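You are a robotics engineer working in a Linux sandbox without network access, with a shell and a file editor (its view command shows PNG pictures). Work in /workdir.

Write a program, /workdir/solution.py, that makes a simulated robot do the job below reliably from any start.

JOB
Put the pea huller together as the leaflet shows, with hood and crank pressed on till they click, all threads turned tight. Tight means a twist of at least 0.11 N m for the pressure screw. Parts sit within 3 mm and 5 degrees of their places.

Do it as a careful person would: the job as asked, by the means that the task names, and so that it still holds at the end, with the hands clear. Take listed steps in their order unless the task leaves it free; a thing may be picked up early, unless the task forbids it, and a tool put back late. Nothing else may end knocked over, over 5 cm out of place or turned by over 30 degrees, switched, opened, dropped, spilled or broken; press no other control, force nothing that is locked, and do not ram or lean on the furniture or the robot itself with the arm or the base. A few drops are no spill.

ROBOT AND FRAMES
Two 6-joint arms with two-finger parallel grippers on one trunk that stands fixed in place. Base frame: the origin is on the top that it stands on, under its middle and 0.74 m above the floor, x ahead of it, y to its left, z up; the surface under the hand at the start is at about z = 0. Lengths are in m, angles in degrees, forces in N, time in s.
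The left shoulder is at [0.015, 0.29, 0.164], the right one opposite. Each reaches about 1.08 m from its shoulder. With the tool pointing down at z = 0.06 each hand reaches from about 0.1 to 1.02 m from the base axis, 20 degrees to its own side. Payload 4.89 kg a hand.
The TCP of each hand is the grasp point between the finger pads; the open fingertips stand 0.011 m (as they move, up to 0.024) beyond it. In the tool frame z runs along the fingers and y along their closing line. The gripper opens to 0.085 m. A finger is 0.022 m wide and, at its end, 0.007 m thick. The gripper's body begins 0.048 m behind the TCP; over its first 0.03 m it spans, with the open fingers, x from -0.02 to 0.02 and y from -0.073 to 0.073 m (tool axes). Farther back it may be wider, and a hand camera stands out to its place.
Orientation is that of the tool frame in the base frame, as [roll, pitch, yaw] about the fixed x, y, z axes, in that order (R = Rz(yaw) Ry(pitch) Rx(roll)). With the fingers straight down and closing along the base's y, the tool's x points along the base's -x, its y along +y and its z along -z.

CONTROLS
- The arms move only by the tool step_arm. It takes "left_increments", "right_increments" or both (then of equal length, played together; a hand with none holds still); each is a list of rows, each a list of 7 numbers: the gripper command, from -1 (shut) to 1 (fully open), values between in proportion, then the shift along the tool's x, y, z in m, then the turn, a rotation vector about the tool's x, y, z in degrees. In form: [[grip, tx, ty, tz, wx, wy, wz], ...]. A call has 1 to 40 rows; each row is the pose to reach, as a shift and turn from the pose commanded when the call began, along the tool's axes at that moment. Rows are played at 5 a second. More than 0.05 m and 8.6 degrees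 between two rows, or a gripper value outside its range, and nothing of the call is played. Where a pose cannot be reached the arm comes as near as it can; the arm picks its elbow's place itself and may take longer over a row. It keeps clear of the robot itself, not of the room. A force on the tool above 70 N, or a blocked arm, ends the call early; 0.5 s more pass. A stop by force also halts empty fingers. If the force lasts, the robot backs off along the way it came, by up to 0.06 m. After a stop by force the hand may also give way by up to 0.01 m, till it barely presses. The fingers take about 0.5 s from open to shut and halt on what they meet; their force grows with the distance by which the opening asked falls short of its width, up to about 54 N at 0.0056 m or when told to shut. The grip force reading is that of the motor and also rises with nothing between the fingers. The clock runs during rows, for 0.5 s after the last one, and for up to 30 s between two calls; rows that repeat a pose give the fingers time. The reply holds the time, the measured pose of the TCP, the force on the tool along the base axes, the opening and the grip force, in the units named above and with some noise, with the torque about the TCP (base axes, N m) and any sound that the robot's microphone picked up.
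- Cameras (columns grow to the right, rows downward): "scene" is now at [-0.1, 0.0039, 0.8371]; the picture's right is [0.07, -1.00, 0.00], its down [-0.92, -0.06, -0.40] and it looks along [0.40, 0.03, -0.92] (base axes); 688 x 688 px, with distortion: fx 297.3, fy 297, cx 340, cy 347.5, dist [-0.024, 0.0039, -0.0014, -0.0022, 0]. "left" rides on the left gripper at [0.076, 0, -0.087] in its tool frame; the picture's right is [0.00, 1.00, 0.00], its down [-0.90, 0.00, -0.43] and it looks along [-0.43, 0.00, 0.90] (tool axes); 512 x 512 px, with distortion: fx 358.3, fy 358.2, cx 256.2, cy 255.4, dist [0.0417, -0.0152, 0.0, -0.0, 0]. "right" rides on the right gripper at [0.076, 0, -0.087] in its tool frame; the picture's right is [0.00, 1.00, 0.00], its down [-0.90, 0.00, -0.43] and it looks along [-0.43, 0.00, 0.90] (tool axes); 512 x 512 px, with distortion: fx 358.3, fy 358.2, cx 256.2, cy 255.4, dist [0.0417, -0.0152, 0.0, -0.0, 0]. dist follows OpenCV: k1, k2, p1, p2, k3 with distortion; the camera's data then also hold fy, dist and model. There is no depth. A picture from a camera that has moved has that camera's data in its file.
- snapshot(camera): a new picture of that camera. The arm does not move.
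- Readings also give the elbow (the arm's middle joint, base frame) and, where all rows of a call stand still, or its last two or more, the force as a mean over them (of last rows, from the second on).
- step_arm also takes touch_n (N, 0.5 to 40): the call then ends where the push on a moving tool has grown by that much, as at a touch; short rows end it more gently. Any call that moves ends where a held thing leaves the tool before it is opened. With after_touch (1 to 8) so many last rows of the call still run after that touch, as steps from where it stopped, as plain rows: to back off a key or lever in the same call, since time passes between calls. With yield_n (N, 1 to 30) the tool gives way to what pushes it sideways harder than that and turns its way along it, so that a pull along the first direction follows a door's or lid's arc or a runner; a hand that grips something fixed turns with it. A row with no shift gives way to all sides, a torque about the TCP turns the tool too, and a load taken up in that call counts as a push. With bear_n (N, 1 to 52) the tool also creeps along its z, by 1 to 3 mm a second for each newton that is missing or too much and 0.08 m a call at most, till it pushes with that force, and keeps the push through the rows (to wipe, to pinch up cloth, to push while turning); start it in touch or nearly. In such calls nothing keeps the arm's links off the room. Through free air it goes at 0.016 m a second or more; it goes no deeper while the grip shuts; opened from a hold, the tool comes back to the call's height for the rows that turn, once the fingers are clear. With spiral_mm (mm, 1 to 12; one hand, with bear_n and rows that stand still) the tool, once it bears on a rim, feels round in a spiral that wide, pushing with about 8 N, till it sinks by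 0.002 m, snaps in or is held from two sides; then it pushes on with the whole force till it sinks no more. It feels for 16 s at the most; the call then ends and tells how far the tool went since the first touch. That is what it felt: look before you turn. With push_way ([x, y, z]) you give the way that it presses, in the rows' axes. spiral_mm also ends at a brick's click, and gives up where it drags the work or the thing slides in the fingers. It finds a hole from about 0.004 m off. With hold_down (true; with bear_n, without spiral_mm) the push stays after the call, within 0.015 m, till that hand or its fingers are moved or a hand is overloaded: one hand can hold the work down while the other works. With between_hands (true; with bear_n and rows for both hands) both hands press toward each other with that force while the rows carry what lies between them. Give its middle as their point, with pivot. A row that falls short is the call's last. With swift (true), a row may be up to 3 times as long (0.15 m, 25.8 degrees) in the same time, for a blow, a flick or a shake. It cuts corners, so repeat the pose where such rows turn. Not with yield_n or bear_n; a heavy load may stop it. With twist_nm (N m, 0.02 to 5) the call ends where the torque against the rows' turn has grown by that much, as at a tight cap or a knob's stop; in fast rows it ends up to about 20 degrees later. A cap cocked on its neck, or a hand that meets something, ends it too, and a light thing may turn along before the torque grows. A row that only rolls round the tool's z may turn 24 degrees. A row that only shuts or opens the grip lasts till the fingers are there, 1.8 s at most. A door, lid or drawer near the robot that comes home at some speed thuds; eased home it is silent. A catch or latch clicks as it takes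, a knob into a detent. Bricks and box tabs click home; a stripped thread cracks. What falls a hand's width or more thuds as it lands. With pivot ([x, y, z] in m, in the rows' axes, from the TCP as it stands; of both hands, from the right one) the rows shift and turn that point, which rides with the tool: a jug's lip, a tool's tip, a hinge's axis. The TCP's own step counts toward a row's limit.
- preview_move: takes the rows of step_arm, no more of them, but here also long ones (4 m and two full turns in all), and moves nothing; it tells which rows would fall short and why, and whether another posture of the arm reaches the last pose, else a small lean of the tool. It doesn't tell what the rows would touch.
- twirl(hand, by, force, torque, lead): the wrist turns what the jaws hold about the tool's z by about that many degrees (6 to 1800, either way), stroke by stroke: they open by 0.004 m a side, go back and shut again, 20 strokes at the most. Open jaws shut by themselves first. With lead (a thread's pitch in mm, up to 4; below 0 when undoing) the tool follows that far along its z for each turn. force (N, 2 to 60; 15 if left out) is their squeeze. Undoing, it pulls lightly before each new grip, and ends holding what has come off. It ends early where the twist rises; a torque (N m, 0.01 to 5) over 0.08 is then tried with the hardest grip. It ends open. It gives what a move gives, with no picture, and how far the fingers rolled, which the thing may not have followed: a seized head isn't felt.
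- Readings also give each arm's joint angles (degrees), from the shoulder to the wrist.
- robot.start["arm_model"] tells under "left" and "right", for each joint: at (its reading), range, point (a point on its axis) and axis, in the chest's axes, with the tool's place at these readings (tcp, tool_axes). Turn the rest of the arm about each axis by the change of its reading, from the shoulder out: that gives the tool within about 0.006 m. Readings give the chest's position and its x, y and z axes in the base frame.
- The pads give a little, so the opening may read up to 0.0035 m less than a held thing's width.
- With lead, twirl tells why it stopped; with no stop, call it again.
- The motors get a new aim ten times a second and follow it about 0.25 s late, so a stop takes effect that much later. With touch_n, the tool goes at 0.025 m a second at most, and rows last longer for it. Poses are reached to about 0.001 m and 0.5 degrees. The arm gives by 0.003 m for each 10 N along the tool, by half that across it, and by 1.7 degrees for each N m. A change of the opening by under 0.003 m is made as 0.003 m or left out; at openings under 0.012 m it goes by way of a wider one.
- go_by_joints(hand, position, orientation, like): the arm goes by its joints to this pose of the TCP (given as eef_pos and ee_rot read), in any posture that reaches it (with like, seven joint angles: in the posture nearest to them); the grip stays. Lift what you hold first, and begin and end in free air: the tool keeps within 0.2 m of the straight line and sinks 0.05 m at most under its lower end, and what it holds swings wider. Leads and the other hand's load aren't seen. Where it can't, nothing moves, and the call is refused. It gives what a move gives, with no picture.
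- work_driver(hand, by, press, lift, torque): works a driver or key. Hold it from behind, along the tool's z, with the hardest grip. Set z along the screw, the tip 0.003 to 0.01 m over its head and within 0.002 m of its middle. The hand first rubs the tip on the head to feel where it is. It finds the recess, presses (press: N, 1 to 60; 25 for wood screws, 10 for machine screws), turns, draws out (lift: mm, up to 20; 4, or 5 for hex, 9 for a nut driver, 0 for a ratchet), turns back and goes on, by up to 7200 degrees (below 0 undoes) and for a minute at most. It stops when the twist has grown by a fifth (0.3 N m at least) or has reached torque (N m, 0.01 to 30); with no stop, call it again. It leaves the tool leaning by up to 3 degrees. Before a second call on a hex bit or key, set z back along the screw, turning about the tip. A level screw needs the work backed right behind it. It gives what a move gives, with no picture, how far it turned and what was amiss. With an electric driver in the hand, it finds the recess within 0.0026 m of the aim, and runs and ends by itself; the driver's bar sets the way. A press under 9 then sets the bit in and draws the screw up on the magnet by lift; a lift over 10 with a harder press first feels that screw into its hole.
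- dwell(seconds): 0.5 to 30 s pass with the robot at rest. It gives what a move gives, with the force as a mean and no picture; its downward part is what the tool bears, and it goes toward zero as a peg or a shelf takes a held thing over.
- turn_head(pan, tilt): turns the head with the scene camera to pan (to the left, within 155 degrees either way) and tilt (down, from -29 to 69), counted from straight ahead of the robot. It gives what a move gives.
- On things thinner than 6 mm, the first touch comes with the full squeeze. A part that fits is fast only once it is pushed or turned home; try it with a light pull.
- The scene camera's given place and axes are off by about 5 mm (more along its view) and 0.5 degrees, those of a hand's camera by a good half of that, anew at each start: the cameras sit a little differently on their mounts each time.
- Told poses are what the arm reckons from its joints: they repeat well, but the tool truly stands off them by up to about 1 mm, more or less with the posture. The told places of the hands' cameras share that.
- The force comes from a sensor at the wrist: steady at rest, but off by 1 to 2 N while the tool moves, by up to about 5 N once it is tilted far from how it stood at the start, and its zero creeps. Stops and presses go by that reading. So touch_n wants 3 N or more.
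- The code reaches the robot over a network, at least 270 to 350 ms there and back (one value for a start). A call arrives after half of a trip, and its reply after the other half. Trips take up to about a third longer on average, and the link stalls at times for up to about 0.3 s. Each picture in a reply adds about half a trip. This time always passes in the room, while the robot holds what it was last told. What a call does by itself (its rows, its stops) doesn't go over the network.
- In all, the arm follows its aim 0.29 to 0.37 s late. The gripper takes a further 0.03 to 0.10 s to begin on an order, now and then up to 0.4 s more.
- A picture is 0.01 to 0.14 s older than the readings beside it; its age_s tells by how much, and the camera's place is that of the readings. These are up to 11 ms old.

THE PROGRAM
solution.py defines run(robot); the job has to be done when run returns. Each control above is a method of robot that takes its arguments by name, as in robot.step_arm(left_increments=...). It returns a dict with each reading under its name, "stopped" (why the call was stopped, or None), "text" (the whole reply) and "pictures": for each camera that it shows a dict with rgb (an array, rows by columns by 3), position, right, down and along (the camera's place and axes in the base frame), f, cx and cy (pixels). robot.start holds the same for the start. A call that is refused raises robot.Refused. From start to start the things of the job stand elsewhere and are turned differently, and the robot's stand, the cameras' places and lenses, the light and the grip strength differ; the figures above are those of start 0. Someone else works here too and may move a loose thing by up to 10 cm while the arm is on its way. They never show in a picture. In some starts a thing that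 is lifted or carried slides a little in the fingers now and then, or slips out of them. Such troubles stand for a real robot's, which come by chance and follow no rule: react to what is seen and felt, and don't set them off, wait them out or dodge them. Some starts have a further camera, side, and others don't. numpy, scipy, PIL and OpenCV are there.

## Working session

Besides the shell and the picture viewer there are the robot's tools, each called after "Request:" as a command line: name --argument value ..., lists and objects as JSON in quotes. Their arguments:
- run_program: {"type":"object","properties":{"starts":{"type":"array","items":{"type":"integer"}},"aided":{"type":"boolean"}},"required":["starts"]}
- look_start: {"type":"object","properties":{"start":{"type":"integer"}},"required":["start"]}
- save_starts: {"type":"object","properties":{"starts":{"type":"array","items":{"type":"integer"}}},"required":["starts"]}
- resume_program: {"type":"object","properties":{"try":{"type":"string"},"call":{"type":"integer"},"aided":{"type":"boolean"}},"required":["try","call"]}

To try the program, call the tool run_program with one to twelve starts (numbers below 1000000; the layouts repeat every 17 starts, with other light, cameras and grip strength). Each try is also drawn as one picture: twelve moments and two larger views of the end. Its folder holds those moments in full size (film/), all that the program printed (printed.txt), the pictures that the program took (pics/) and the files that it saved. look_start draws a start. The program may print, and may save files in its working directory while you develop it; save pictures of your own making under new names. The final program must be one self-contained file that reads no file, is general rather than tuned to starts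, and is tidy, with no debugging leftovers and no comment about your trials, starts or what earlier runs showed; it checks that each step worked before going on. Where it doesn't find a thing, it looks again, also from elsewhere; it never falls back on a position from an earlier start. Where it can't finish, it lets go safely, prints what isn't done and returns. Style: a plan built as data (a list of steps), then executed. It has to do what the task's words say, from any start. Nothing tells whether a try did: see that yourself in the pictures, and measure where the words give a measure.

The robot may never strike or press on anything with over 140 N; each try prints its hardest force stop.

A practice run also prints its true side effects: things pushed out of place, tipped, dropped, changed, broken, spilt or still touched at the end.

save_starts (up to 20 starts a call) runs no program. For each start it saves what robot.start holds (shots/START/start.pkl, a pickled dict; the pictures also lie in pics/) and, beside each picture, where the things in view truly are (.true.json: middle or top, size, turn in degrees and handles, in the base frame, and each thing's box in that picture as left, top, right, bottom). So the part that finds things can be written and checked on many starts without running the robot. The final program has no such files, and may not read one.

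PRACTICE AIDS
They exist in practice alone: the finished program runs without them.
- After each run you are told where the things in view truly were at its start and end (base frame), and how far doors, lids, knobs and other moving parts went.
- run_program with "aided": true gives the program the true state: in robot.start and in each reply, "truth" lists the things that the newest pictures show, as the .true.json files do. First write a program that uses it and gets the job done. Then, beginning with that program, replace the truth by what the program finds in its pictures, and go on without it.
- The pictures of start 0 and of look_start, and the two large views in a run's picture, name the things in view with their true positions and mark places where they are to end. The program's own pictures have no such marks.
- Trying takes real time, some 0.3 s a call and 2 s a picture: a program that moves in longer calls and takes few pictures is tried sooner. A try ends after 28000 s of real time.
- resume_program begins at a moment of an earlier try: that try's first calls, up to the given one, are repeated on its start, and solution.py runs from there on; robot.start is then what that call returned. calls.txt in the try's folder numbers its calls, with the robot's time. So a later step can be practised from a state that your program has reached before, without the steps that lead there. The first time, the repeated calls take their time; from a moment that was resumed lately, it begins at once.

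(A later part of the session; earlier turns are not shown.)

```bash
cd /workdir && ls && wc -l src/*.py && cat build.sh && cat dev/hook.py
```

```text
build.sh
dev
pics
runs
shots
solution.py
src
start0
tmp
  220 src/s1_geometry.py
  104 src/s2_shapes.py
  119 src/s3_vision.py
  181 src/s4_finding.py
  190 src/s5_arm.py
   78 src/s6_parts.py
  158 src/s7_scene.py
  369 src/s8_job.py
 1419 total
#!/bin/bash
cd /workdir
cat src/s[0-9]_*.py > tmp/clean.py
cat tmp/clean.py "$@" > solution.py
python3 -c "import solution" && echo built


# ======== development hooks
import pickle, time, traceback
np.set_printoptions(precision=1, suppress=True, linewidth=200)
LOG = {'n': 0, 'truth': [], 'all': {}, 'tag': 'survey', 'job': None, 't0': time.time()}
NAMES = {'pea pan': 'pan', 'white drive roller': 'white roller', 'black rubber roller': 'black roller', 'bearing block': 'block', 'feed chute': 'chute',
         'huller hood': 'hood', 'pressure screw': 'screw', 'huller crank': 'crank', 'huller leaflet': 'leaflet', 'roller rest': 'roller rest', 'screw holder': 'screw holder'}
import builtins
LOGFILE = []
def print(*a, show=False):
    if not LOGFILE: LOGFILE.append(open('log.txt', 'w', buffering=1))
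    builtins.print(*a, file=LOGFILE[0])
    if show or str(a[0]).startswith(('The ', 'Stopped', 'While')): builtins.print(*[str(x).split('; the commanded')[0].replace('. Looking again.', '')[:130] for x in a])
class Spy:
    def __init__(s, robot): s.r = robot; s.start = robot.start; s.Refused = robot.Refused; s.calls = 0
    def __getattr__(s, name):
        def call(**kw):
            s.calls += 1
            r = getattr(s.r, name)(**kw)
            if name == 'snapshot':
                LOG['truth'] = r.get('truth') or []; LOG['pic'] = r['pictures'][kw['camera']]
            elif name == 'preview_move':
                print(f'[{s.calls}] preview', r['text'][:230].replace('\n', ' '))
            else:
                h = kw.get('hand') or ('left' if 'left_increments' in kw else 'right')
                extra = [l.replace('the force on the tool changed by as much as was asked', 'TOUCH').split('; the commanded')[0][:150] for l in r['text'].split('\n') if not l.startswith(('left_', 'right_', 'clock', 'chest', 'head', 'left joints', 'right joints'))]
                opts = {k: v for k, v in kw.items() if 'increments' not in k and k not in ('hand', 'push_way')}
                print(f"[{s.calls}] {r['clock']:.0f}s {h[0]} n{len(kw.get(h + '_increments', ()))} {opts or ''} {np.array(r[h + '_eef_pos']) * 1000} {np.array(r[h + '_ee_rot'])} F{np.array(r[h + '_wrist_force'])} w{r[h + '_gripper_width'] * 1000:.1f}/{r[h + '_gripper_force']:.0f}", *extra)
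            return r
        return call
_look = Arm.look
def look(self):
    v = _look(self); job = LOG['job']; LOG['n'] += 1
    pic = {k: x for k, x in LOG['pic'].items() if k != 'rgb'}
    v.name = name = f"v{LOG['n']:03d}_{LOG['tag']}"
    pickle.dump({'pic': pic, 'png': cv2.imencode('.png', v.rgb)[1], 'truth': LOG['truth'], 'side': self.side, 'hand': self.T, 'opening': self.opening, 'mount': self.mount,
                 'things': [(t.kind, t.T, t.step is not None) for t in job.things], 'frame': self.frame, 'hue': self.table_hue, 'table': job.table}, open(name + '.pkl', 'wb'))
    v.truth = LOG['truth']
    print('  VIEW', name, *[f"{np.array(t['centre']) * 1000} y{t['yaw']:.0f} t{t['tilt']}" for t in v.truth if NAMES[t['name']].replace(' ', '') == name.split('_')[-1]])
    return v
Arm.look = look
def tagged(name):
    f = getattr(Job, name)
    def g(self, *a, **k):
        old = LOG['tag']; kind = next((x.kind for x in a if hasattr(x, 'kind')), a[0] if a and isinstance(a[0], str) else '')
        LOG['tag'] = name + ('_' + kind.replace(' ', '') if kind else ''); print('>>', LOG['tag'], f"real {time.time() - LOG['t0']:.0f} cpu {time.process_time():.0f}")
        try:
            r = f(self, *a, **k)
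            if name == 'choose' and r: print('  CHOICE', self.arm.side, 'w', r.grip.width, 'cost', r.grip.cost, 'spread', r.spread, 'tilts', np.array([tilt(a[0].T @ r.grip.T), tilt(r.place.T @ r.grip.T)]), 'to', ps(r.place.T))
            if name == 'in_hand' and r is not a[1]: print('  SLID', kind, step_between(np.eye(4), r @ inv(a[1])), show=True)
            if name == 'sits' and not r: print('  NOT SITTING', kind, show=True)
            return r
        finally: LOG['tag'] = old
    setattr(Job, name, g)
def ps(T): return np.r_[T[:3, 3], Rotation.from_matrix(T[:3, :3]).as_euler('xyz', degrees=True)]
for n in ('measure_frame', 'pick', 'in_hand', 'check', 'choose', 'lower', 'seek', 'review', 'sits', 'back_off', 'approach'):
    if hasattr(Job, n): tagged(n)
_init = Job.__init__
def init(self, robot): LOG['job'] = self; _init(self, robot)
Job.__init__ = init
def nm(shape): return [n for n, s in SHAPES.items() if s is shape][0]
def sg(s): return f"{ps(s.T)} {'aloft ' if s.aloft else ''}a{s.agreement:.2f} c{s.colour:.2f} s{s.share:.2f} d{s.doubt:.2f}"
_fit = fit
def fit(shape, T, views, *a, **k):
    U, ag = _fit(shape, T, views, *a, **k)
    if not LOG.get('quiet'): print('  fit', nm(shape), ps(U), 'moved', step_between(T, U), f'mis {shape.mismatch(U, T):.1f} agree {ag:.2f}')
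    return U, ag
_sightings, _best = Search.sightings, Search.best
def sightings(self, *a, **k):
    LOG['quiet'] = True
    try: return _sightings(self, *a, **k)
    finally: LOG['quiet'] = False
def best(self, ss):
    r = _best(self, ss)
    if not LOG.get('quiet'):
        rest = [s for s in ss if self.shape.mismatch(s.T, r.T) > 3]
        print('  BEST', nm(self.shape), sg(r), '| next', sg(_best(self, rest + [r._replace(doubt=9)])) if rest else '')
    return r
Search.sightings, Search.best = sightings, best
_run = run
def run(robot):
    try: _run(Spy(robot))
    except Exception: print('EXC', traceback.format_exc()); print('EXC', traceback.format_exc()[-300:], show=True)
    job = LOG['job']
    for a in job.arms: print('mount', a.side, step_between(CAMERA, a.mount), None if a.frame is None else ps(a.frame))
    print('real', round(time.time() - LOG['t0']), 'cpu', round(time.process_time()))
```

```bash
cd /workdir && cat src/s1_geometry.py src/s2_shapes.py
```

```text
"""Assembles the pea huller with two arms and their hand cameras.

Lengths are in mm and angles in degrees; only Arm and View speak the robot's metres.
"""
import re
from collections import Counter, namedtuple
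from contextlib import suppress
from functools import cached_property, lru_cache
from itertools import product

import cv2
import numpy as np
from scipy.spatial import ConvexHull
from scipy.spatial.transform import Rotation


# ---------------------------------------------------------------- poses

def pose(x=0.0, y=0.0, z=0.0, yaw=0.0, pitch=0.0, roll=0.0):
    T = np.eye(4)
    T[:3, :3] = Rotation.from_euler("xyz", [roll, pitch, yaw], degrees=True).as_matrix()
    T[:3, 3] = x, y, z
    return T


def twist(step):
    """The pose for a shift and a rotation vector."""
    T = np.eye(4)
    T[:3, :3] = Rotation.from_rotvec(step[3:], degrees=True).as_matrix()
    T[:3, 3] = step[:3]
    return T


def step_between(A, B):
    """The shift and rotation vector from A to B, in the axes of A."""
    D = inv(A) @ B
    return np.r_[D[:3, 3], Rotation.from_matrix(D[:3, :3]).as_rotvec(degrees=True)]


def apart(A, B):
    step = step_between(A, B)
    return norm(step[:3]), norm(step[3:])


def apply(T, points):
    return np.asarray(points) @ T[:3, :3].T + T[:3, 3]


def unit(v):
    return v / np.maximum(norm(v, axis=-1, keepdims=True), 1e-12)


def wrap(angle):
    return (angle + 180) % 360 - 180


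def bearing(v):
    return np.degrees(np.arctan2(v[..., 1], v[..., 0]))


def tilt(T):
    """How far a tool is from pointing straight down."""
    return np.degrees(np.arccos(np.clip(-T[..., 2, 2], -1, 1)))


def at_height(T, z):
    return pose(z=z - T[2, 3]) @ T


def tool(x, y, z, look=0.0, lean=0.0):
    """A tool pointing down, its camera facing the bearing `look`; `lean` tips the fingers that way."""
    return pose(x, y, z, look, -lean) @ DOWN


def least(gaps):
    """The smallest of some gaps; it takes no more of them once one is closed."""
    smallest = np.inf
    for gap in gaps:
        smallest = min(smallest, gap)
        if smallest <= 0:
            break
    return smallest


inv, norm = np.linalg.inv, np.linalg.norm
DOWN = np.diag([-1.0, 1.0, -1.0, 1.0])


# ---------------------------------------------------------------- bodies

class Solid:
    """A convex body of one material between two polygons with equally many corners."""

    def __init__(self, lower, upper, material):
        a, b = np.array(lower, float), np.array(upper, float)
        a2, b2 = np.roll(a, -1, 0), np.roll(b, -1, 0)
        self.material, self.corners = material, np.vstack([a, b])
        normals = unit(np.vstack([np.cross(b2 - a, b - a2), np.cross(a, a2).sum(0), np.cross(b, b2).sum(0)]))
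        anchors = np.vstack([a, a[0], b[0]])
        normals *= np.sign(np.sum(normals * (anchors - self.corners.mean(0)), 1))[:, None]
        self.normals, self.offsets = normals, np.sum(normals * anchors, 1)
        side, each = normals[:-2], np.ones((len(a), 1))
        self.edges = (np.vstack([a, b, a]), np.vstack([a2, b2, b]), np.vstack([side, side, side]),
                      np.vstack([each * normals[-2], each * normals[-1], np.roll(side, 1, 0)]))

    def distance(self, points):
        return (points @ self.normals.T - self.offsets).max(1)

    def entry(self, eye, rays):
        """After how many of their lengths the rays from `eye` meet the body; infinite where they miss it."""
        rate = rays @ self.normals.T
        t = (self.offsets - self.normals @ eye) / np.where(np.abs(rate) < 1e-9, 1e-9, rate)
        near = np.where(rate < 0, t, 0).max(1)
        return np.where(near < np.where(rate >= 0, t, np.inf).min(1), near, np.inf)


def rectangle(x0, x1, y0, y1, z):
    return [(x0, y0, z), (x1, y0, z), (x1, y1, z), (x0, y1, z)]


def rounded(x, y, radius, z):
    signs = (1, 1), (-1, 1), (-1, -1), (1, -1)
    return [(sx * (x - radius) + radius * np.cos(a), sy * (y - radius) + radius * np.sin(a), z)
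            for quarter, (sx, sy) in enumerate(signs) for a in (quarter + np.linspace(0, 1, 4)) * np.pi / 2]


def circle(centre, axis, radius, corners=24):
    a = np.arange(corners) * 2 * np.pi / corners
    return centre + np.roll(np.c_[0 * a, np.cos(a), np.sin(a)], axis, 1) * radius * 1.005


def box(x0, x1, y0, y1, z0, z1, material):
    return Solid(rectangle(x0, x1, y0, y1, z0), rectangle(x0, x1, y0, y1, z1), material)


def rod(centre, axis, radius, start, end, material, end_radius=None):
    way = np.eye(3)[axis]
    return Solid(circle(centre + start * way, axis, radius), circle(centre + end * way, axis, end_radius or radius),
                 material)


class Shape:
    """A union of solids, with points along its edges and along flat marks such as holes."""

    def __init__(self, solids, marks=(), spacing=1.5):
        self.solids = solids
        edges = [solid.edges for solid in solids]
        for loop, normal in marks:
            normals = np.tile(np.array(normal, float), (len(loop), 1))
            edges.append((np.array(loop, float), np.roll(loop, -1, 0), normals, normals))
        start, end, left, right = (np.vstack(column) for column in zip(*edges))
        length = norm(end - start, axis=1)
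        count = np.ceil(length / spacing).astype(int).clip(1)
        edge = np.repeat(np.arange(len(start)), count)
        share = (np.arange(len(edge)) - (np.cumsum(count) - count)[edge] + 0.5) / count[edge]
        points, left, right = start[edge] + (end - start)[edge] * share[:, None], left[edge], right[edge]
        flat = np.all(left == right, 1)
        sharp = flat | (np.sum(left * right, 1) < 0.8)
        ways = left - right, right - left, left + right
        a, b, c = (self.distance(points + 0.1 * unit(way))[:, None] < 0 for way in ways)
        keep = ~(sharp & ~flat & ((a != b) & ~c)[:, 0]) & ~(a & b & c)[:, 0]
        self.outward = unit(np.where(c & a, ways[1], np.where(c & b, ways[0], ways[2])))[keep]
        self.points, self.left, self.right, self.sharp = points[keep], left[keep], right[keep], sharp[keep]
        self.along = ((end - start) / count[:, None])[edge][keep]
        self.corners = np.vstack([solid.corners for solid in solids])
        self.centre = (self.corners.min(0) + self.corners.max(0)) / 2
        self.radius = norm(self.corners - self.centre, axis=1).max()

    def distance(self, points):
        return np.min([solid.distance(points) for solid in self.solids], axis=0)

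    def hides(self, eye, points):
        return np.any([solid.entry(eye, points - eye) < 1 for solid in self.solids], axis=0)

    @cached_property
    def skin(self):
        """Points spread evenly over the surface, with their normals and materials."""
        hulls = [ConvexHull(solid.corners) for solid in self.solids]
        a, b, c = np.vstack([hull.points[hull.simplices] for hull in hulls]).transpose(1, 0, 2)
        normals = np.vstack([hull.equations[:, :3] for hull in hulls])
        materials = np.repeat([solid.material for solid in self.solids], [len(hull.simplices) for hull in hulls])
        area, k = np.cumsum(norm(np.cross(b - a, c - a), axis=1)), np.arange(400) + 0.5
        face = np.searchsorted(area, area[-1] * k / len(k))
        u, v = np.sqrt(k * 0.7549 % 1)[:, None], (k * 0.5698 % 1)[:, None]
        points = a[face] * (1 - u) + b[face] * u * (1 - v) + c[face] * u * v
        bare = self.distance(points + 0.3 * normals[face]) > 0
        return points[bare], normals[face][bare], materials[face][bare]

    def heights(self, T):
        z = apply(T, self.corners)[:, 2]
        return z.min(), z.max()

    def mismatch(self, A, B):
        """How far the shape at A sticks out of the shape at B."""
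        return self.distance(apply(inv(B) @ A, self.points)).max()

    def outline(self, eye):
        """Indices of the edge points that show from `eye`."""
        a, b = (np.sum((eye - self.points) * normals, 1) > 0 for normals in (self.left, self.right))
        index = np.flatnonzero((a != b) | (self.sharp & a))
        return index[~self.hides(eye, self.points[index] + 0.2 * self.outward[index])]


def hidden(eye, points, bodies):
    """Which points one of the (shape, pose) pairs hides from `eye`."""
    out = np.zeros(len(points), bool)
    for shape, T in bodies:
        out[~out] = shape.hides(apply(inv(T), eye), apply(inv(T), points[~out]))
    return out


def clearance(shape, T, bodies, enough=30.0):
    """The gap between a shape at T and the nearest of the (shape, pose) pairs."""
    gap = enough
    for other, U in bodies:
        M = inv(U) @ T
        if norm(apply(M, shape.centre) - other.centre) < shape.radius + other.radius + gap:
            gap = min(gap, other.distance(apply(M, shape.points[::2])).min(),
                      shape.distance(apply(inv(M), other.points[::3])).min())
    return gap


# ---------------------------------------------------------------- the things

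BOTH = 1, -1
UP = 0, 0, 1


def frame_shape():
    """Its origin lies on the table midway between the slots; x points away from the pan."""
    solids = [box(-127.4, 45, -74.8, 74.8, 0, 7.5, "teal"), box(-16, -12, -51, 51, 7.5, 54, "teal"),
              box(-123.2, -119.4, -51.5, 51.5, 7.5, 13.3, "teal")]
    marks = []
    for s in BOTH:
        solids += [box(-23.8, 23.8, s * 51, s * 63, 7.5, 74.2, "teal"), rod((-34, s * 57, 0), 2, 10.5, 66, 85.8, "teal"),
                   box(-119.4, -30.2, s * 47.6, s * 51.5, 7.5, 13.3, "teal")]
        for t in BOTH:
            solids += [box(t * 6.5, t * 23.8, s * 51, s * 63, 74.2, 132, "teal"),
                       Solid(rectangle(t * 6.5, t * 23.8, s * 51, s * 63, 132),
                             rectangle(t * 8, t * 22.3, s * 52.5, s * 61.5, 135.8), "teal")]
        marks += [(circle((-34, s * 57, 85.8), 2, 4, 16), UP)]
        marks += [(circle((x, s * 64.2, 8), 2, 5, 16), UP) for x in (-114.8, 35.8)]
    return Shape(solids, marks)


def pan_shape():
    (a, b), (c, d) = ([rounded(x - inset, y - inset, 7.7 - inset, z) for inset in (0, 1.4)]
                      for x, y, z in ((48.2, 44.4, 0), (50.1, 46.1, 35.5)))
    walls = [Solid([a[k], a[k - 1], b[k - 1], b[k]], [c[k], c[k - 1], d[k - 1], d[k]], "steel") for k in range(len(a))]
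    return Shape(walls + [Solid(a, np.add(a, (0, 0, 2)), "steel"), box(-87.4, -49, -8.6, 8.6, 23.8, 32.7, "black")])


def chute_shape():
    solids = [box(-56, 14.8, -44, 44, 20, 21.8, "steel"), box(-56, 8, -6, 6, 21.8, 37.7, "steel"),
              box(-56, -54, -45.8, 45.8, 0, 20, "steel")]
    for s in BOTH:
        solids += [box(-56, 7.7, s * 43.6, s * 45.8, 20, 38, "steel"), box(-7, 7, s * 44, s * 64, 18, 21.8, "steel"),
                   rod((0, s * 57, 0), 2, 3.8, 0, 18, "steel")]
    return Shape(solids)


def roller_shape(material, stub_end):
    return Shape([rod((0, 0, 0), 1, 5.8, stub_end, 65.1, "steel"), rod((0, 0, 0), 1, 9, -48.8, 48.8, "steel"),
                  rod((0, 0, 0), 1, 15, -44.6, 44.6, material)])


SHAPES = {
    "frame": frame_shape(),
    "pan": pan_shape(),
    "white roller": roller_shape("white", -89.4),
    "black roller": roller_shape("black", -65.1),
    "block": Shape([box(-6.1, 6.1, -6.8, 6.8, 0, 29.5, "brass")]
                   + [box(-11, 11, s * 6.8, s * 10.4, 3.2, 29.5, "brass") for s in BOTH], spacing=1),
    "chute": chute_shape(),
    "hood": Shape([box(-28, 28, -70, 70, 20.6, 26.1, "cream")]
                  + [box(s * 13, s * 28, -70, 70, 0, 20.6, "cream") for s in BOTH],
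                  [(circle((0, s * 57, 26.1), 2, 4.3, 16), UP) for s in BOTH]),
    "screw": Shape([rod((0, 0, 0), 2, 3.7, 0, 17, "steel"), rod((0, 0, 0), 2, 12.7, 17, 28, "red", 12.2)], spacing=1),
    "crank": Shape([rod((0, 0, 0), 1, 10, -23.8, 0, "teal"), box(0, 62, -23.8, -16.2, -6.1, 6.1, "teal"),
                    rod((55, 0, 0), 1, 10, -69.4, -25.8, "wood")], [(circle((0, 0, 0), 1, 5.5, 16), (0, 1, 0))]),
    "roller rest": Shape([box(-58, 58, -85, 85, 0, 8, "wood")]
                         + [box(x - 2, x + 2, -33, 33, 8, 13, "wood") for x in (-47, -18, 18, 47)]),
    "screw holder": Shape([box(-50, 50, -20, 20, 0, 17, "wood")], [(circle((s * 27.5, 0, 17), 2, 4.5, 16), UP) for s in BOTH]),
    "leaflet": Shape([Solid(rectangle(0, 193, -210, 210, 0), rectangle(172, 176, -210, 210, 265), "white")], spacing=5),
}

SHOULDERS = {"left": np.array([60.0, 420.0]), "right": np.array([60.0, -420.0])}
ROBOT = Shape([rod((*xy, 0), 2, 75, 0, 230, "other") for xy in SHOULDERS.values()]
              + [rod((0, 0, 0), 2, 58, 0, 25, "other"), box(-40, 73, -29, 29, 0, 110, "other"),
                 rod((-35, 0, 0), 2, 45, 0, 500, "other")], spacing=8)
UPPER_ARM = Shape([rod((0, 0, 0), 1, 64, -80, 80, "other"), rod((0, 0, 0), 2, 58, 0, 490, "other")], spacing=20)


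# ---------------------------------------------------------------- the hand

CAMERA = pose(76.4, 0, -86.6, yaw=90, roll=-25.5)
PALM = Shape([box(28, 101, -20, 20, -121, -79, "other"), box(-55, -30, -16, 16, -121, -83, "other"),
              rod((0, 0, 0), 2, 39, -190, -97, "other"), rod((0, 0, 0), 2, 50, -290, -190, "other")], spacing=4)


def fingertip(opening):
    """How far the fingertips stand beyond the TCP."""
    return np.sqrt(57.15 ** 2 - (opening / 2 - 6) ** 2) - 32.9


@lru_cache(maxsize=None)
def fingers_shape(opening):
    """The two fingers and their links in the tool frame."""
    def plate(half, *corners):
        return [Solid(*([(x, s * y, z) for y, z in corners] for x in (-half, half)), "other") for s in BOTH]

    def link(half, a, b, radius):
        way = unit(b - a) * radius
        across = way[::-1] * (1, -1)
        return plate(half, a - way + across, b + way + across, b + way - across, a - way - across)

    y, z = opening / 2, fingertip(opening)
    knuckle = np.array([y + 6.7, z - 44.5])
    swing = np.arcsin((y - 6) / 57.15) + np.radians(57.2)
    elbow = np.array([30.6, -83.9]) + 31.7 * np.array([np.sin(swing), np.cos(swing)])
    return Shape(plate(11, (y, z), (y + 7.2, z), (y + 7.2, z - 37.5), (y, z - 37.5))
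                 + plate(8, (y + 7, z - 5), (y + 13, z - 18), (y + 16, z - 38), (y + 31, z - 52), (y + 1, z - 50))
                 + link(18, np.array([12.7, -77.4]), knuckle, 6) + link(14, elbow, knuckle + (17.9, -6.5), 6)
                 + link(14, np.array([30.6, -83.9]), elbow, 8) + [box(-19, 19, -22, 22, -100, -64, "other")], spacing=3)
```

```bash
cd /workdir && cat src/s3_vision.py
```

```text
# ---------------------------------------------------------------- pictures

OPPONENTS = np.float32([[0.33, 0.34, 0.33], [1, -1, 0], [0, 0.8, -0.8]])


class View:
    """A picture of a hand camera, with the place of that camera and the parts of the arm that may show in it."""

    def __init__(self, picture, arm):
        self.arm, self.hand, self.rgb = arm, arm.T.copy(), picture["rgb"]
        self.hand[:3, :3] = Rotation.from_matrix(
            np.c_[picture["right"], picture["down"], picture["along"]] @ CAMERA[:3, :3].T).as_matrix()
        self.focal = np.array([picture["f"], picture.get("fy", picture["f"])])
        self.middle = np.array([picture["cx"], picture["cy"]])
        self.distortion = np.array(picture.get("dist", np.zeros(5)), float)
        self.own = [(fingers_shape(round(arm.opening)), self.hand), (UPPER_ARM, arm.links(self.hand)[0])]

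    @property
    def T(self):
        return self.hand @ self.arm.mount

    @property
    def tone(self):
        """Brightness, red against green and green against blue."""
        return cv2.transform(cv2.GaussianBlur(self.rgb.astype(np.float32) + 12, (0, 0), 0.7), OPPONENTS)

    def project(self, points):
        C = apply(inv(self.T), points)
        x, y = np.moveaxis((C[..., :2] / np.maximum(C[..., 2:], 1)).clip(-2, 2), -1, 0)
        k1, k2, p1, p2, k3 = self.distortion
        r = np.minimum(x * x + y * y, 3)
        gain = 1 + r * (k1 + r * (k2 + r * k3))
        return np.stack([x * gain + 2 * p1 * x * y + p2 * (r + 2 * x * x),
                         y * gain + 2 * p2 * x * y + p1 * (r + 2 * y * y)], -1) * self.focal + self.middle

    def shows(self, points, others=()):
        """Which points are in the picture and hidden neither by the arm nor by the (shape, pose) pairs."""
        uv = self.project(points)
        seen = np.all((uv > 4) & (uv < np.array(self.rgb.shape[1::-1]) - (5, 26)), 1) & (apply(inv(self.T), points)[:, 2] > 20)
        seen[seen] = ~hidden(self.T[:3, 3], points[seen], [*self.own, *others])
        return seen


Edges = namedtuple("Edges", "points gradient offset contrast length")


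def find_edges(shape, T, view, tone, reach, others):
    """For each edge point that shows: how far off, in pixels, the nearest edge of the picture lies."""
    index = shape.outline(apply(inv(T), view.T[:3, 3]))
    index = index[view.shows(apply(T, shape.points[index] + 0.7 * shape.outward[index]), others)]
    if len(index) == 0:
        return Edges(np.zeros((0, 3)), np.zeros((0, 3)), *np.zeros((3, 0)))
    points = apply(T, shape.points[index])
    uv = view.project(points)
    along = view.project(apply(T, shape.points[index] + shape.along[index])) - uv
    length, along = norm(along, axis=1), unit(along)
    across = along[:, ::-1] * (1, -1)
    steps = np.arange(-reach - 1.5, reach + 1.75, 0.5)
    grid = uv[:, None] + steps[:, None] * across[:, None]
    profile = sum(cv2.remap(tone, np.float32(grid + k * along[:, None]), None, cv2.INTER_LINEAR,
                            borderMode=cv2.BORDER_REPLICATE) for k in (-1.5, 0, 1.5)) / 3
    slope = norm(profile[:, 2:] - profile[:, :-2], axis=2) / profile[..., :1].mean(1)
    before, middle, after, steps = slope[:, :-2], slope[:, 1:-1], slope[:, 2:], steps[2:-2]
    peaks = middle * ((middle >= before) & (middle > after))
    best = np.arange(len(uv)), np.argmax(np.sqrt(peaks) * np.exp(-0.5 * (steps / reach) ** 2), 1)
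    fraction = (before - after)[best] / np.minimum((before - 2 * middle + after)[best], -1e-6)
    gradient = np.stack([np.sum((view.project(points + 0.01 * way) - uv) * across, 1) / 0.01 for way in np.eye(3)], 1)
    return Edges(points, gradient, steps[best[1]] + 0.25 * fraction.clip(-1, 1), peaks[best], np.minimum(length, 3) / 3)


def levers(axes, edges):
    """How the edge points move across their edges for each component of a twist in `axes`."""
    gradient = edges.gradient @ axes[:3, :3]
    return np.c_[gradient, np.radians(np.cross(apply(inv(axes), edges.points), gradient))]


def solve(J, edges, reach, slack, so_far):
    """A robust least-squares step; `slack` is how far each unknown is expected to stray in all."""
    offset = np.concatenate([e.offset for e in edges])
    trust = np.concatenate([np.minimum(e.contrast / 0.08, 1) ** 2 * e.length for e in edges])
    stiffness, step = np.maximum(slack, 1e-4) ** -2.0, np.zeros(len(slack))
    for _ in range(8):
        weight = trust / (1 + ((offset - J @ step) / (0.3 * reach)) ** 2)
        step = np.linalg.solve(J.T @ (J * weight[:, None]) + np.diag(stiffness), J.T @ (weight * offset) - stiffness * so_far)
    return step


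def agreement(edges):
    """The share of the outline that lies on an edge of the picture."""
    hits = sum(np.sum(e.length * (np.abs(e.offset) < 1.2) * np.minimum(e.contrast / 0.04, 1)) for e in edges)
    return hits / max(sum(np.sum(e.length) for e in edges), 10)


ON_TABLE, FREE = (20, 20, 0, 0, 0, 20), (20,) * 6


def fit(shape, T, views, slack=ON_TABLE, axes=None, others=(), reaches=(6, 4, 3, 2, 2)):
    """Moves a shape, by a twist in `axes`, onto the edges in the views. Returns its pose and the agreement."""
    axes = pose(*apply(T, shape.centre)) if axes is None else axes
    local, total, tones = inv(axes) @ T, np.zeros(6), [view.tone for view in views]
    for reach in reaches:
        edges = [find_edges(shape, axes @ local, view, tone, reach, others) for view, tone in zip(views, tones)]
        step = solve(np.vstack([levers(axes, e) for e in edges]), edges, reach, np.array(slack, float), total)
        axes, total = axes @ twist(step), total + step
    return axes @ local, agreement(edges)


def calibrate(arm, T, views):
    """Finds the frame's pose and the camera's place on the hand together."""
    slack, total = np.array([20, 20, 0, 0, 0, 20, 3, 3, 4, 0.5, 0.5, 0.5]), np.zeros(12)
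    tones = [view.tone for view in views]
    for reach in 8, 6, 4, 3, 2, 2, 1.5:
        edges = [find_edges(SHAPES["frame"], T, view, tone, reach, ()) for view, tone in zip(views, tones)]
        J = np.vstack([np.c_[levers(T, e), -levers(view.T, e)] for view, e in zip(views, edges)])
        step = solve(J, edges, reach, slack, total)
        T, arm.mount, total = T @ twist(step[:6]), arm.mount @ twist(step[6:]), total + step
    return T, agreement(edges)
```

```bash
cd /workdir && cat src/s4_finding.py src/s5_arm.py
```

```text
# ---------------------------------------------------------------- finding things by their colours

# Mean and spread of each material against the table: brightness, redness and yellowness, as logarithms.
COLOURS = {
    "table": [((0.0, 0.0, 0.0), (0.2, 0.04, 0.025))],
    "teal": [((-0.15, -0.84, 0.42), (0.3, 0.1, 0.07))],
    "steel": [((0.3, -0.34, 0.07), (0.3, 0.04, 0.025))],
    "black": [((-0.64, -0.31, 0.02), (0.25, 0.045, 0.025))],
    "white": [((0.6, -0.32, 0.06), (0.28, 0.04, 0.025))],
    "cream": [((0.55, -0.28, 0.11), (0.28, 0.04, 0.025))],
    "wood": [((0.22, -0.16, 0.14), (0.25, 0.04, 0.025))],
    "brass": [((-0.08, -0.11, 0.5), (0.35, 0.07, 0.09)), ((-0.96, 0.28, 0.34), (0.3, 0.1, 0.13))],
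    "red": [((-0.16, 0.56, -0.57), (0.3, 0.15, 0.1))],
}
MATERIALS = list(COLOURS)
HUES = np.float32([[0.33, 0.34, 0.33], [1, -1, 0], [-0.75, 1.55, -0.8]])


class Rays:
    """A view at half size as rays from the camera, with the hue of each and the spot where it meets the table."""

    def __init__(self, view):
        self.view, self.eye = view, view.T[:3, 3]
        rgb = cv2.pyrDown(view.rgb.astype(np.float32))
        self.size, self.glaring = rgb.shape[:2], rgb.min(2).ravel() > 235
        self.hue = np.log(rgb + 8).reshape(-1, 3) @ HUES.T
        pixels = 2.0 * np.mgrid[:self.size[1], :self.size[0]].T.reshape(-1, 1, 2)
        lens = np.c_[np.diag(np.r_[view.focal, 1])[:, :2], np.r_[view.middle, 1]]
        flat = cv2.undistortPoints(pixels, lens, view.distortion)[:, 0]
        self.rays = unit(np.c_[flat, np.ones(len(flat))]) @ view.T[:3, :3].T
        self.depth = self.eye[2] / np.maximum(-self.rays[:, 2], 0.1)
        self.ground = (self.eye + self.rays * self.depth[:, None])[:, :2]

    def render(self, bodies):
        """The distance and the material that each ray meets first; -1 stands for one that is not known."""
        depth, material = self.depth.copy(), np.zeros(len(self.rays), int)
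        for shape, T in [*bodies, *self.view.own, (ROBOT, np.eye(4))]:
            eye, rays = apply(inv(T), self.eye), self.rays @ T[:3, :3]
            for solid in shape.solids:
                middle = unit(solid.corners.mean(0) - eye)
                widest = (unit(solid.corners - eye) @ middle).min()
                near = np.flatnonzero(rays @ middle >= (widest if widest > 0 else -1))
                entry = solid.entry(eye, rays[near])
                first = entry < depth[near]
                depth[near[first]] = entry[first]
                plain = solid.material in COLOURS and shape is not SHAPES["leaflet"]
                material[near[first]] = MATERIALS.index(solid.material) if plain else -1
        return depth, material

    def matches(self):
        """For each material and ray: near 1 where no other material suits the hue better."""
        hue = self.hue - self.view.arm.table_hue
        odds = np.float32([np.max([(1 + np.sum(((hue - mean) / spread) ** 2, 1) / 4) ** -3.5 / np.prod(spread)
                                   for mean, spread in blends], 0) for blends in COLOURS.values()])
        match = np.sqrt(odds / np.maximum(odds.max(0), 1))
        match[:, self.glaring] = [[name in ("steel", "white", "cream")] for name in MATERIALS]
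        return match


def measure_table(arm, views):
    """Sets the table's hue for an arm's camera; returns spots of the table that the views show."""
    views = [Rays(view) for view in views]
    arm.table_hue = np.median(np.vstack([v.hue[np.abs(v.ground).max(1) < 450] for v in views]), 0)
    bare = [cv2.erode(np.uint8(v.matches()[0].reshape(v.size) > 0.9), np.ones((5, 5))).ravel() > 0 for v in views]
    return np.vstack([v.ground[mask] for v, mask in zip(views, bare)])


class Evidence(Rays):
    """What a view shows of each material beyond the things that are known."""

    def __init__(self, view, bodies, table):
        super().__init__(view)
        self.depth, material = self.render(bodies)
        off_table = (material == 0) & np.any((self.ground < table[0]) | (self.ground > table[1]), 1)
        unknown = np.uint8((material < 0) | off_table).reshape(self.size)
        unknown[0] = unknown[-12:] = unknown[:, [0, -1]] = 1
        self.known = cv2.dilate(unknown, np.ones((5, 5))).ravel() == 0
        match = self.matches()
        self.gain = (match - np.take_along_axis(match, material.clip(0)[None], 0)) * self.known

    def weigh(self, shape, poses):
        """For each pose: the share of the surface that shows, and that share weighed by its evidence."""
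        points, normals, names = shape.skin
        eyes = np.einsum("nij,ni->nj", poses[:, :3, :3], self.eye - poses[:, :3, 3])
        sight = np.float32(eyes[:, None] - points)
        distance = np.sqrt(np.einsum("npi,npi->np", sight, sight))
        facing = np.einsum("npi,pi->np", sight, np.float32(normals)).clip(0) / distance
        uv = self.view.project(points @ poses[:, :3, :3].transpose(0, 2, 1) + poses[:, None, :3, 3])
        uv = (uv / 2 + 0.5).astype(int).clip(0, np.array(self.size[::-1]) - 1)
        ray = uv[..., 1] * self.size[1] + uv[..., 0]
        weight = facing * self.known[ray] * (distance < self.depth[ray] + 6)
        gain = self.gain[[MATERIALS.index(name) for name in names], ray]
        return np.array([weight.mean(1), (weight * gain).mean(1)])

    def guesses(self, shape, stances, count, rng):
        """Poses that put a point of the shape on a ray which shows its material."""
        points, _, names = shape.skin
        material = max(sorted(set(names)), key=list(names).count)
        gain = cv2.erode(self.gain[MATERIALS.index(material)].reshape(self.size), np.ones((2, 2))).ravel()
        chance = gain.clip(0) ** 2 * np.minimum(self.depth, 600) ** 2 + 1e-9
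        ray = rng.choice(len(chance), count, p=chance / chance.sum())
        poses = rng.choice(stances or [np.eye(4)], count)
        turns = rng.normal(size=(count, 4)) * ((0, 0, 1, 1) if stances else 1)
        poses[:, :3, :3] = Rotation.from_quat(turns).as_matrix() @ poses[:, :3, :3]
        lever = np.einsum("nij,nj->ni", poses[:, :3, :3], rng.choice(points[names == material], count))
        if stances:
            depth = (self.eye[2] - lever[:, 2] - poses[:, 2, 3]) / np.maximum(-self.rays[ray, 2], 0.1)
        else:
            depth = self.depth[ray] - 150 * rng.uniform(size=count) ** 2
        poses[:, :3, 3] = self.eye + self.rays[ray] * depth[:, None] - lever
        return poses


class Sighting(namedtuple("Sighting", "T aloft agreement colour share doubt")):
    """A pose, with how well the edges and the colours bear it out and how much of the shape they account for."""

    @property
    def convincing(self):
        return self.agreement > 0.55 and self.colour > 0.25


class Search:
    """Looks for one shape in some views, among the things that are known."""

    def __init__(self, shape, views, bodies, table):
        self.shape, self.bodies, self.rng = shape, bodies, np.random.default_rng(0)
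        self.evidence = [Evidence(view, bodies, table) for view in views]

    def weigh(self, poses):
        return sum(e.weigh(self.shape, poses) for e in self.evidence)

    def refine(self, T, aloft=False, doubt=None):
        """Fits a pose to the edges in the three views that show most of it. Unlikely poses carry a doubt."""
        best = sorted(self.evidence, key=lambda e: -e.weigh(self.shape, T[None])[0, 0] / norm(e.eye - T[:3, 3]))
        T, agreed = fit(self.shape, T, [e.view for e in best[:3]], FREE if aloft else ON_TABLE, others=self.bodies)
        shown, gain = self.weigh(T[None])[:, 0]
        if doubt is None:
            sunk = min(clearance(self.shape, T, self.bodies, 0), self.shape.heights(T)[0]) < -4
            doubt = 0.1 * aloft + 0.5 * sunk
        return Sighting(T, aloft, agreed, gain / max(shown, 0.05), gain, doubt)

    def distinct(self, poses, count):
        """The best poses that are not much alike."""
        shape, chosen = self.shape, []
        gap, turns, moments = 0.3 * shape.radius, poses[:, :3, :3], np.cov(shape.corners.T)
        spreads = (turns @ moments @ turns.transpose(0, 2, 1)).reshape(-1, 9)
        marks = np.c_[poses[:, :3] @ np.r_[shape.centre, 1], 2 * spreads / shape.radius, 2 * gap * turns[:, 2]]
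        for k in np.argsort(-self.weigh(poses)[1]):
            if len(chosen) < count and np.all(norm(marks[chosen] - marks[k], axis=1) > gap):
                chosen.append(k)
        return poses[chosen]

    def sightings(self, stances=(), around=None, within=60):
        """Likely poses: in one of the stances on the table or, with none given, anywhere."""
        shape, centre = self.shape, np.r_[self.shape.centre, 1]
        poses = np.vstack([e.guesses(shape, stances, 2400 // len(self.evidence), self.rng) for e in self.evidence])
        if around is not None:
            gaps = norm(poses[:, :2] @ centre - around[:2], axis=1)
            poses = poses[gaps <= max(within, gaps.min())]
        stride = np.sign(ON_TABLE if stances else FREE) * np.repeat([0.3 * shape.radius, 0.3], 3)
        for count, scale in (40, 1), (30, 0.7), (20, 0.5), (12, 0.3), (10, 0.2), (8, 0.1):
            poses = np.repeat(self.distinct(poses, count), 20, 0)
            steps = self.rng.normal(size=(len(poses), 6)) * stride * scale
            steps[::20] = 0
            centres = poses[:, :3] @ centre + steps[:, :3]
            poses[:, :3, :3] = Rotation.from_rotvec(steps[:, 3:]).as_matrix() @ poses[:, :3, :3]
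            poses[:, :3, 3] = centres - poses[:, :3, :3] @ centre[:3]
        found = [self.refine(T, not stances) for T in self.distinct(poses, 6)]
        bulk = max(shape.solids, key=lambda solid: ConvexHull(solid.corners).area).corners.mean(0)
        shifts = [pose(7 * np.cos(a), 7 * np.sin(a)) for a in np.radians(range(0, 360, 60))]
        for changes in shifts, [pose(yaw=yaw) for yaw in (90, 180, 270)]:
            best = self.best(found)
            pivot = pose(*apply(best.T, bulk))
            found += [self.refine(pivot @ change @ inv(pivot) @ best.T, best.aloft) for change in changes]
        return found

    def best(self, sightings):
        most = max(1e-6, *(s.share for s in sightings))
        return max(sightings, key=lambda s: s.agreement + s.share / most - s.doubt)


# ---------------------------------------------------------------- the arms

class Trouble(Exception):
    """A move or a check that did not go as planned."""


def line(A, B, pace=40.0):
    step = step_between(A, B)
    count = int(max(norm(step[:3]) / pace, norm(step[3:]) / 7.5)) + 1
    return [A @ twist(step * k / count) for k in range(1, count + 1)]


class Arm:
    WRIST, OFFSET, WIDEST = 242, 134, 85

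    def __init__(self, robot, side, sounds):
        self.robot, self.side, self.sounds = robot, side, sounds
        self.sign, self.shoulder = 1 if side == "left" else -1, SHOULDERS[side]
        self.parking = tool(-270, self.sign * 780, 380, self.sign * 140)
        self.mount, self.table_hue, self.frame = CAMERA, None, None
        self.read(robot.start)
        self.aim, self.asked_opening, self.holding = self.T, self.opening, 0

    def call(self, control, **arguments):
        try:
            reply = getattr(self.robot, control)(**arguments)
        except self.robot.Refused as refusal:
            raise Trouble(f"{control} was refused: {refusal}") from refusal
        self.sounds += re.findall(r"snap|click|pop", " ".join(re.findall(r"heard:.*", reply["text"])))
        return reply

    def read(self, reply):
        side = self.side
        self.T = pose(*np.array(reply[side + "_eef_pos"]) * 1000, *reply[side + "_ee_rot"][::-1])
        self.opening = reply[side + "_gripper_width"] * 1000
        self.text, self.stopped = reply["text"], reply.get("stopped") or ""

    # -------- moves

    def rows(self, path):
        rows, last = [], np.zeros(3)
        for T in path:
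            step = step_between(self.aim, T)
            last = min(step[3:], step[3:] - 360 * unit(step[3:]), key=lambda turn: norm(turn - last))
            rows.append([min(2 * self.asked_opening / self.WIDEST - 1, 1.0), *(step[:3] / 1000), *last])
        return {self.side + "_increments": np.array(rows).tolist()}

    def play(self, path, **options):
        """One call of step_arm; keeps track of the pose that is commanded and of what the fingers hold."""
        self.read(self.call("step_arm", **self.rows(path), **options))
        gap, turn = apart(path[-1], self.T)
        on_track = not (options or self.stopped) and gap < 1.5 and turn < 1
        self.aim = path[-1] @ twist(0.3 * step_between(path[-1], self.T)) if on_track else self.T
        if self.holding and (self.opening < self.holding - 4 or "left the tool" in self.stopped):
            self.holding = 0
            raise Trouble("it slipped out of the fingers")
        if self.stopped and "as was asked" not in self.stopped:
            raise Trouble(f"the {self.side} arm was stopped: {self.stopped}")

    def follow(self, path):
        """Moves through free air."""
        for first in range(0, len(path), 20):
            stretch = path[first:first + 20]
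            self.play(line(self.aim, stretch[0])[:-1] + stretch)

    def settle(self, T, within):
        for _ in range(2):
            if max(apart(self.T, T) * np.array([1, 1.5])) > within:
                self.follow(line(self.aim, T) + [T])
        if max(apart(self.T, T)) > 4:
            raise Trouble(f"the {self.side} arm fell short of a pose")

    def go(self, T, pace=40.0, within=1.5):
        self.follow(line(self.aim, T, pace) + [T])
        self.settle(T, within)

    def travel(self, T, height, within=1.5):
        self.follow(self.route(T, height))
        self.settle(T, within)

    def park(self):
        if apart(self.T, self.parking)[0] > 10:
            self.travel(self.parking, 330, within=4)

    def feel(self, T, force, pace=3.0):
        """Moves towards T till something resists twice at the same place. Returns the way left to T."""
        last = None
        for _ in range(6):
            self.play(line(self.aim, T, pace)[:40], touch_n=force)
            if self.stopped and last is not None and apart(last, self.T)[0] < 0.8 or apart(self.T, T)[0] < 1:
                break
            last = self.T
        return apart(self.T, T)[0]

    def bear(self, way, force):
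        """Pushes on the spot along a direction of the base frame."""
        self.play([self.aim] * 6, bear_n=force, push_way=(way @ self.aim[:3, :3]).tolist())

    def grip(self, opening):
        self.asked_opening, self.holding = opening, 0
        self.play([self.aim] * 3)

    def grasp(self, width):
        self.grip(0)
        if abs(self.opening - width) > 3:
            raise Trouble(f"the fingers closed to {self.opening:.0f} mm instead of {width:.0f} mm")
        self.holding = max(self.opening, 1)

    def let_go(self, opening):
        self.grip(opening)
        self.go(self.T @ pose(z=-45), pace=15, within=4)

    def twirl(self, torque, lead):
        """Turns a screw in; tells whether its twist rose to the torque."""
        self.read(self.call("twirl", hand=self.side, by=1440, force=15, torque=torque, lead=lead))
        self.aim, self.asked_opening, self.holding = self.T, self.opening, 0
        return "rose to the torque" in self.text

    def look(self):
        return View(self.call("snapshot", camera=self.side)["pictures"][self.side], self)

    # -------- what it can reach

    def posture(self, T):
        """For tool poses: the wrist's distance from the shoulder, the arm's heading and the wrist's roll."""
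        wrist = T[..., :2, 3] - self.WRIST * T[..., :2, 2] - self.shoulder
        reach = norm(wrist, axis=-1)
        heading = bearing(wrist) + self.sign * np.degrees(np.arcsin(np.minimum(self.OFFSET / reach, 1)))
        look = bearing(np.stack([T[..., 1, 1] - T[..., 0, 0], -T[..., 0, 1] - T[..., 1, 0]], -1))
        return reach, heading, wrap(look - heading)

    def links(self, T):
        """For a tool pose: the pose of the upper arm and the middles of the three wrist housings."""
        base = pose(*self.shoulder, 164, self.posture(T)[1]) @ pose(y=-self.sign * 138)
        third = T[:3, 3] - self.WRIST * T[:3, 2]
        second = third - 100 * unit(np.cross(T[:3, 2], base[:3, 1]))
        first = second + self.sign * 127 * base[:3, 1]
        ahead, _, up = apply(inv(base), first)
        span = np.hypot(ahead, up)
        bend = np.arccos(min((425 ** 2 - 392 ** 2 + span ** 2) / (2 * 425 * span), 1))
        return base @ pose(pitch=np.degrees(np.arctan2(ahead, up) - bend)), np.array([first, second, third])

    def room(self, T, opening, bodies):
        """The gap between the hand at T and the nearest body; negative where hand or wrist would touch the table."""
        fingers, wrist, radii = fingers_shape(round(opening)), self.links(T)[1], np.array([84, 64, 64])
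        if fingers.heights(T)[0] < 1.2 or PALM.heights(T)[0] < 8 or np.any(wrist[:, 2] < radii + 5):
            return -1
        gaps = [np.min(shape.distance(apply(inv(U), wrist)) - radii) for shape, U in bodies if shape is not ROBOT]
        return min(clearance(fingers, T, bodies), clearance(PALM, T, bodies) - 5, *gaps)

    def effort(self, T):
        """For tool poses: 0 where they are upright and easy, more near the arm's limits and infinite beyond."""
        reach, _, roll = self.posture(T)
        nearest = np.interp(T[..., 2, 3], (20, 120), (235, 190))
        strain = np.max([(300 - reach) / (300 - nearest), (reach - 750) / 110, (np.abs(roll) - 140) / 31], 0).clip(0)
        return np.where((strain > 1) | (tilt(T) > 66), np.inf, 2 * strain + tilt(T) / 15 + np.abs(roll) / 400)

    def route(self, T, height):
        """Up, round the shoulder at a height that is free, and down to T."""
        ends = [at_height(end, max(end[2, 3], height)) for end in (self.aim, T)]
        states = []
        for end in ends:
            _, heading, roll = self.posture(end)
            spoke = end[:2, 3] - self.shoulder
            lean = step_between(tool(0, 0, 0, heading + roll), end)[3:]
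            states.append(np.r_[norm(spoke), end[2, 3], bearing(spoke), heading + roll, lean])
        share = np.linspace(0, 1, 200)
        radius, z, angle, look, *lean = (states[0] + share[:, None] * (states[1] - states[0])).T
        ahead = np.maximum(np.interp(share, (0, 1), (self.aim[0, 3], T[0, 3])), 380) - self.shoulder[0]
        way = np.c_[np.cos(np.radians(angle)), np.sin(np.radians(angle))]
        places = np.c_[self.shoulder + way * np.minimum(radius, ahead / np.maximum(way[:, 0], 1e-3))[:, None], z]
        turns = np.c_[look, np.transpose(lean)]
        rows = np.max([norm(np.diff(places, axis=0), axis=1) / 40, norm(np.diff(turns, axis=0), axis=1) / 7,
                       np.abs(np.diff(angle)) / 7], axis=0)
        rows = np.r_[0, np.cumsum(rows + 1e-6)]
        marks = np.linspace(0, rows[-1], int(rows[-1]) + 2)[1:]
        samples = np.transpose([np.interp(marks, rows, column) for column in np.c_[places, turns].T])
        across = [tool(*s[:4]) @ twist(np.r_[0, 0, 0, s[4:]]) for s in samples]
        return line(self.aim, ends[0]) + across + line(ends[1], T)

    def can_reach(self, poses, height):
        """Whether the arm can travel to the first of the poses and go on through the others."""
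        path = self.route(poses[0], height)
        picks = np.unique(np.linspace(0, len(path) - 1, 24).round().astype(int))
        try:
            return "fall short" not in self.call("preview_move", **self.rows([path[k] for k in picks] + poses[1:]))["text"]
        except Trouble:
            return False
```

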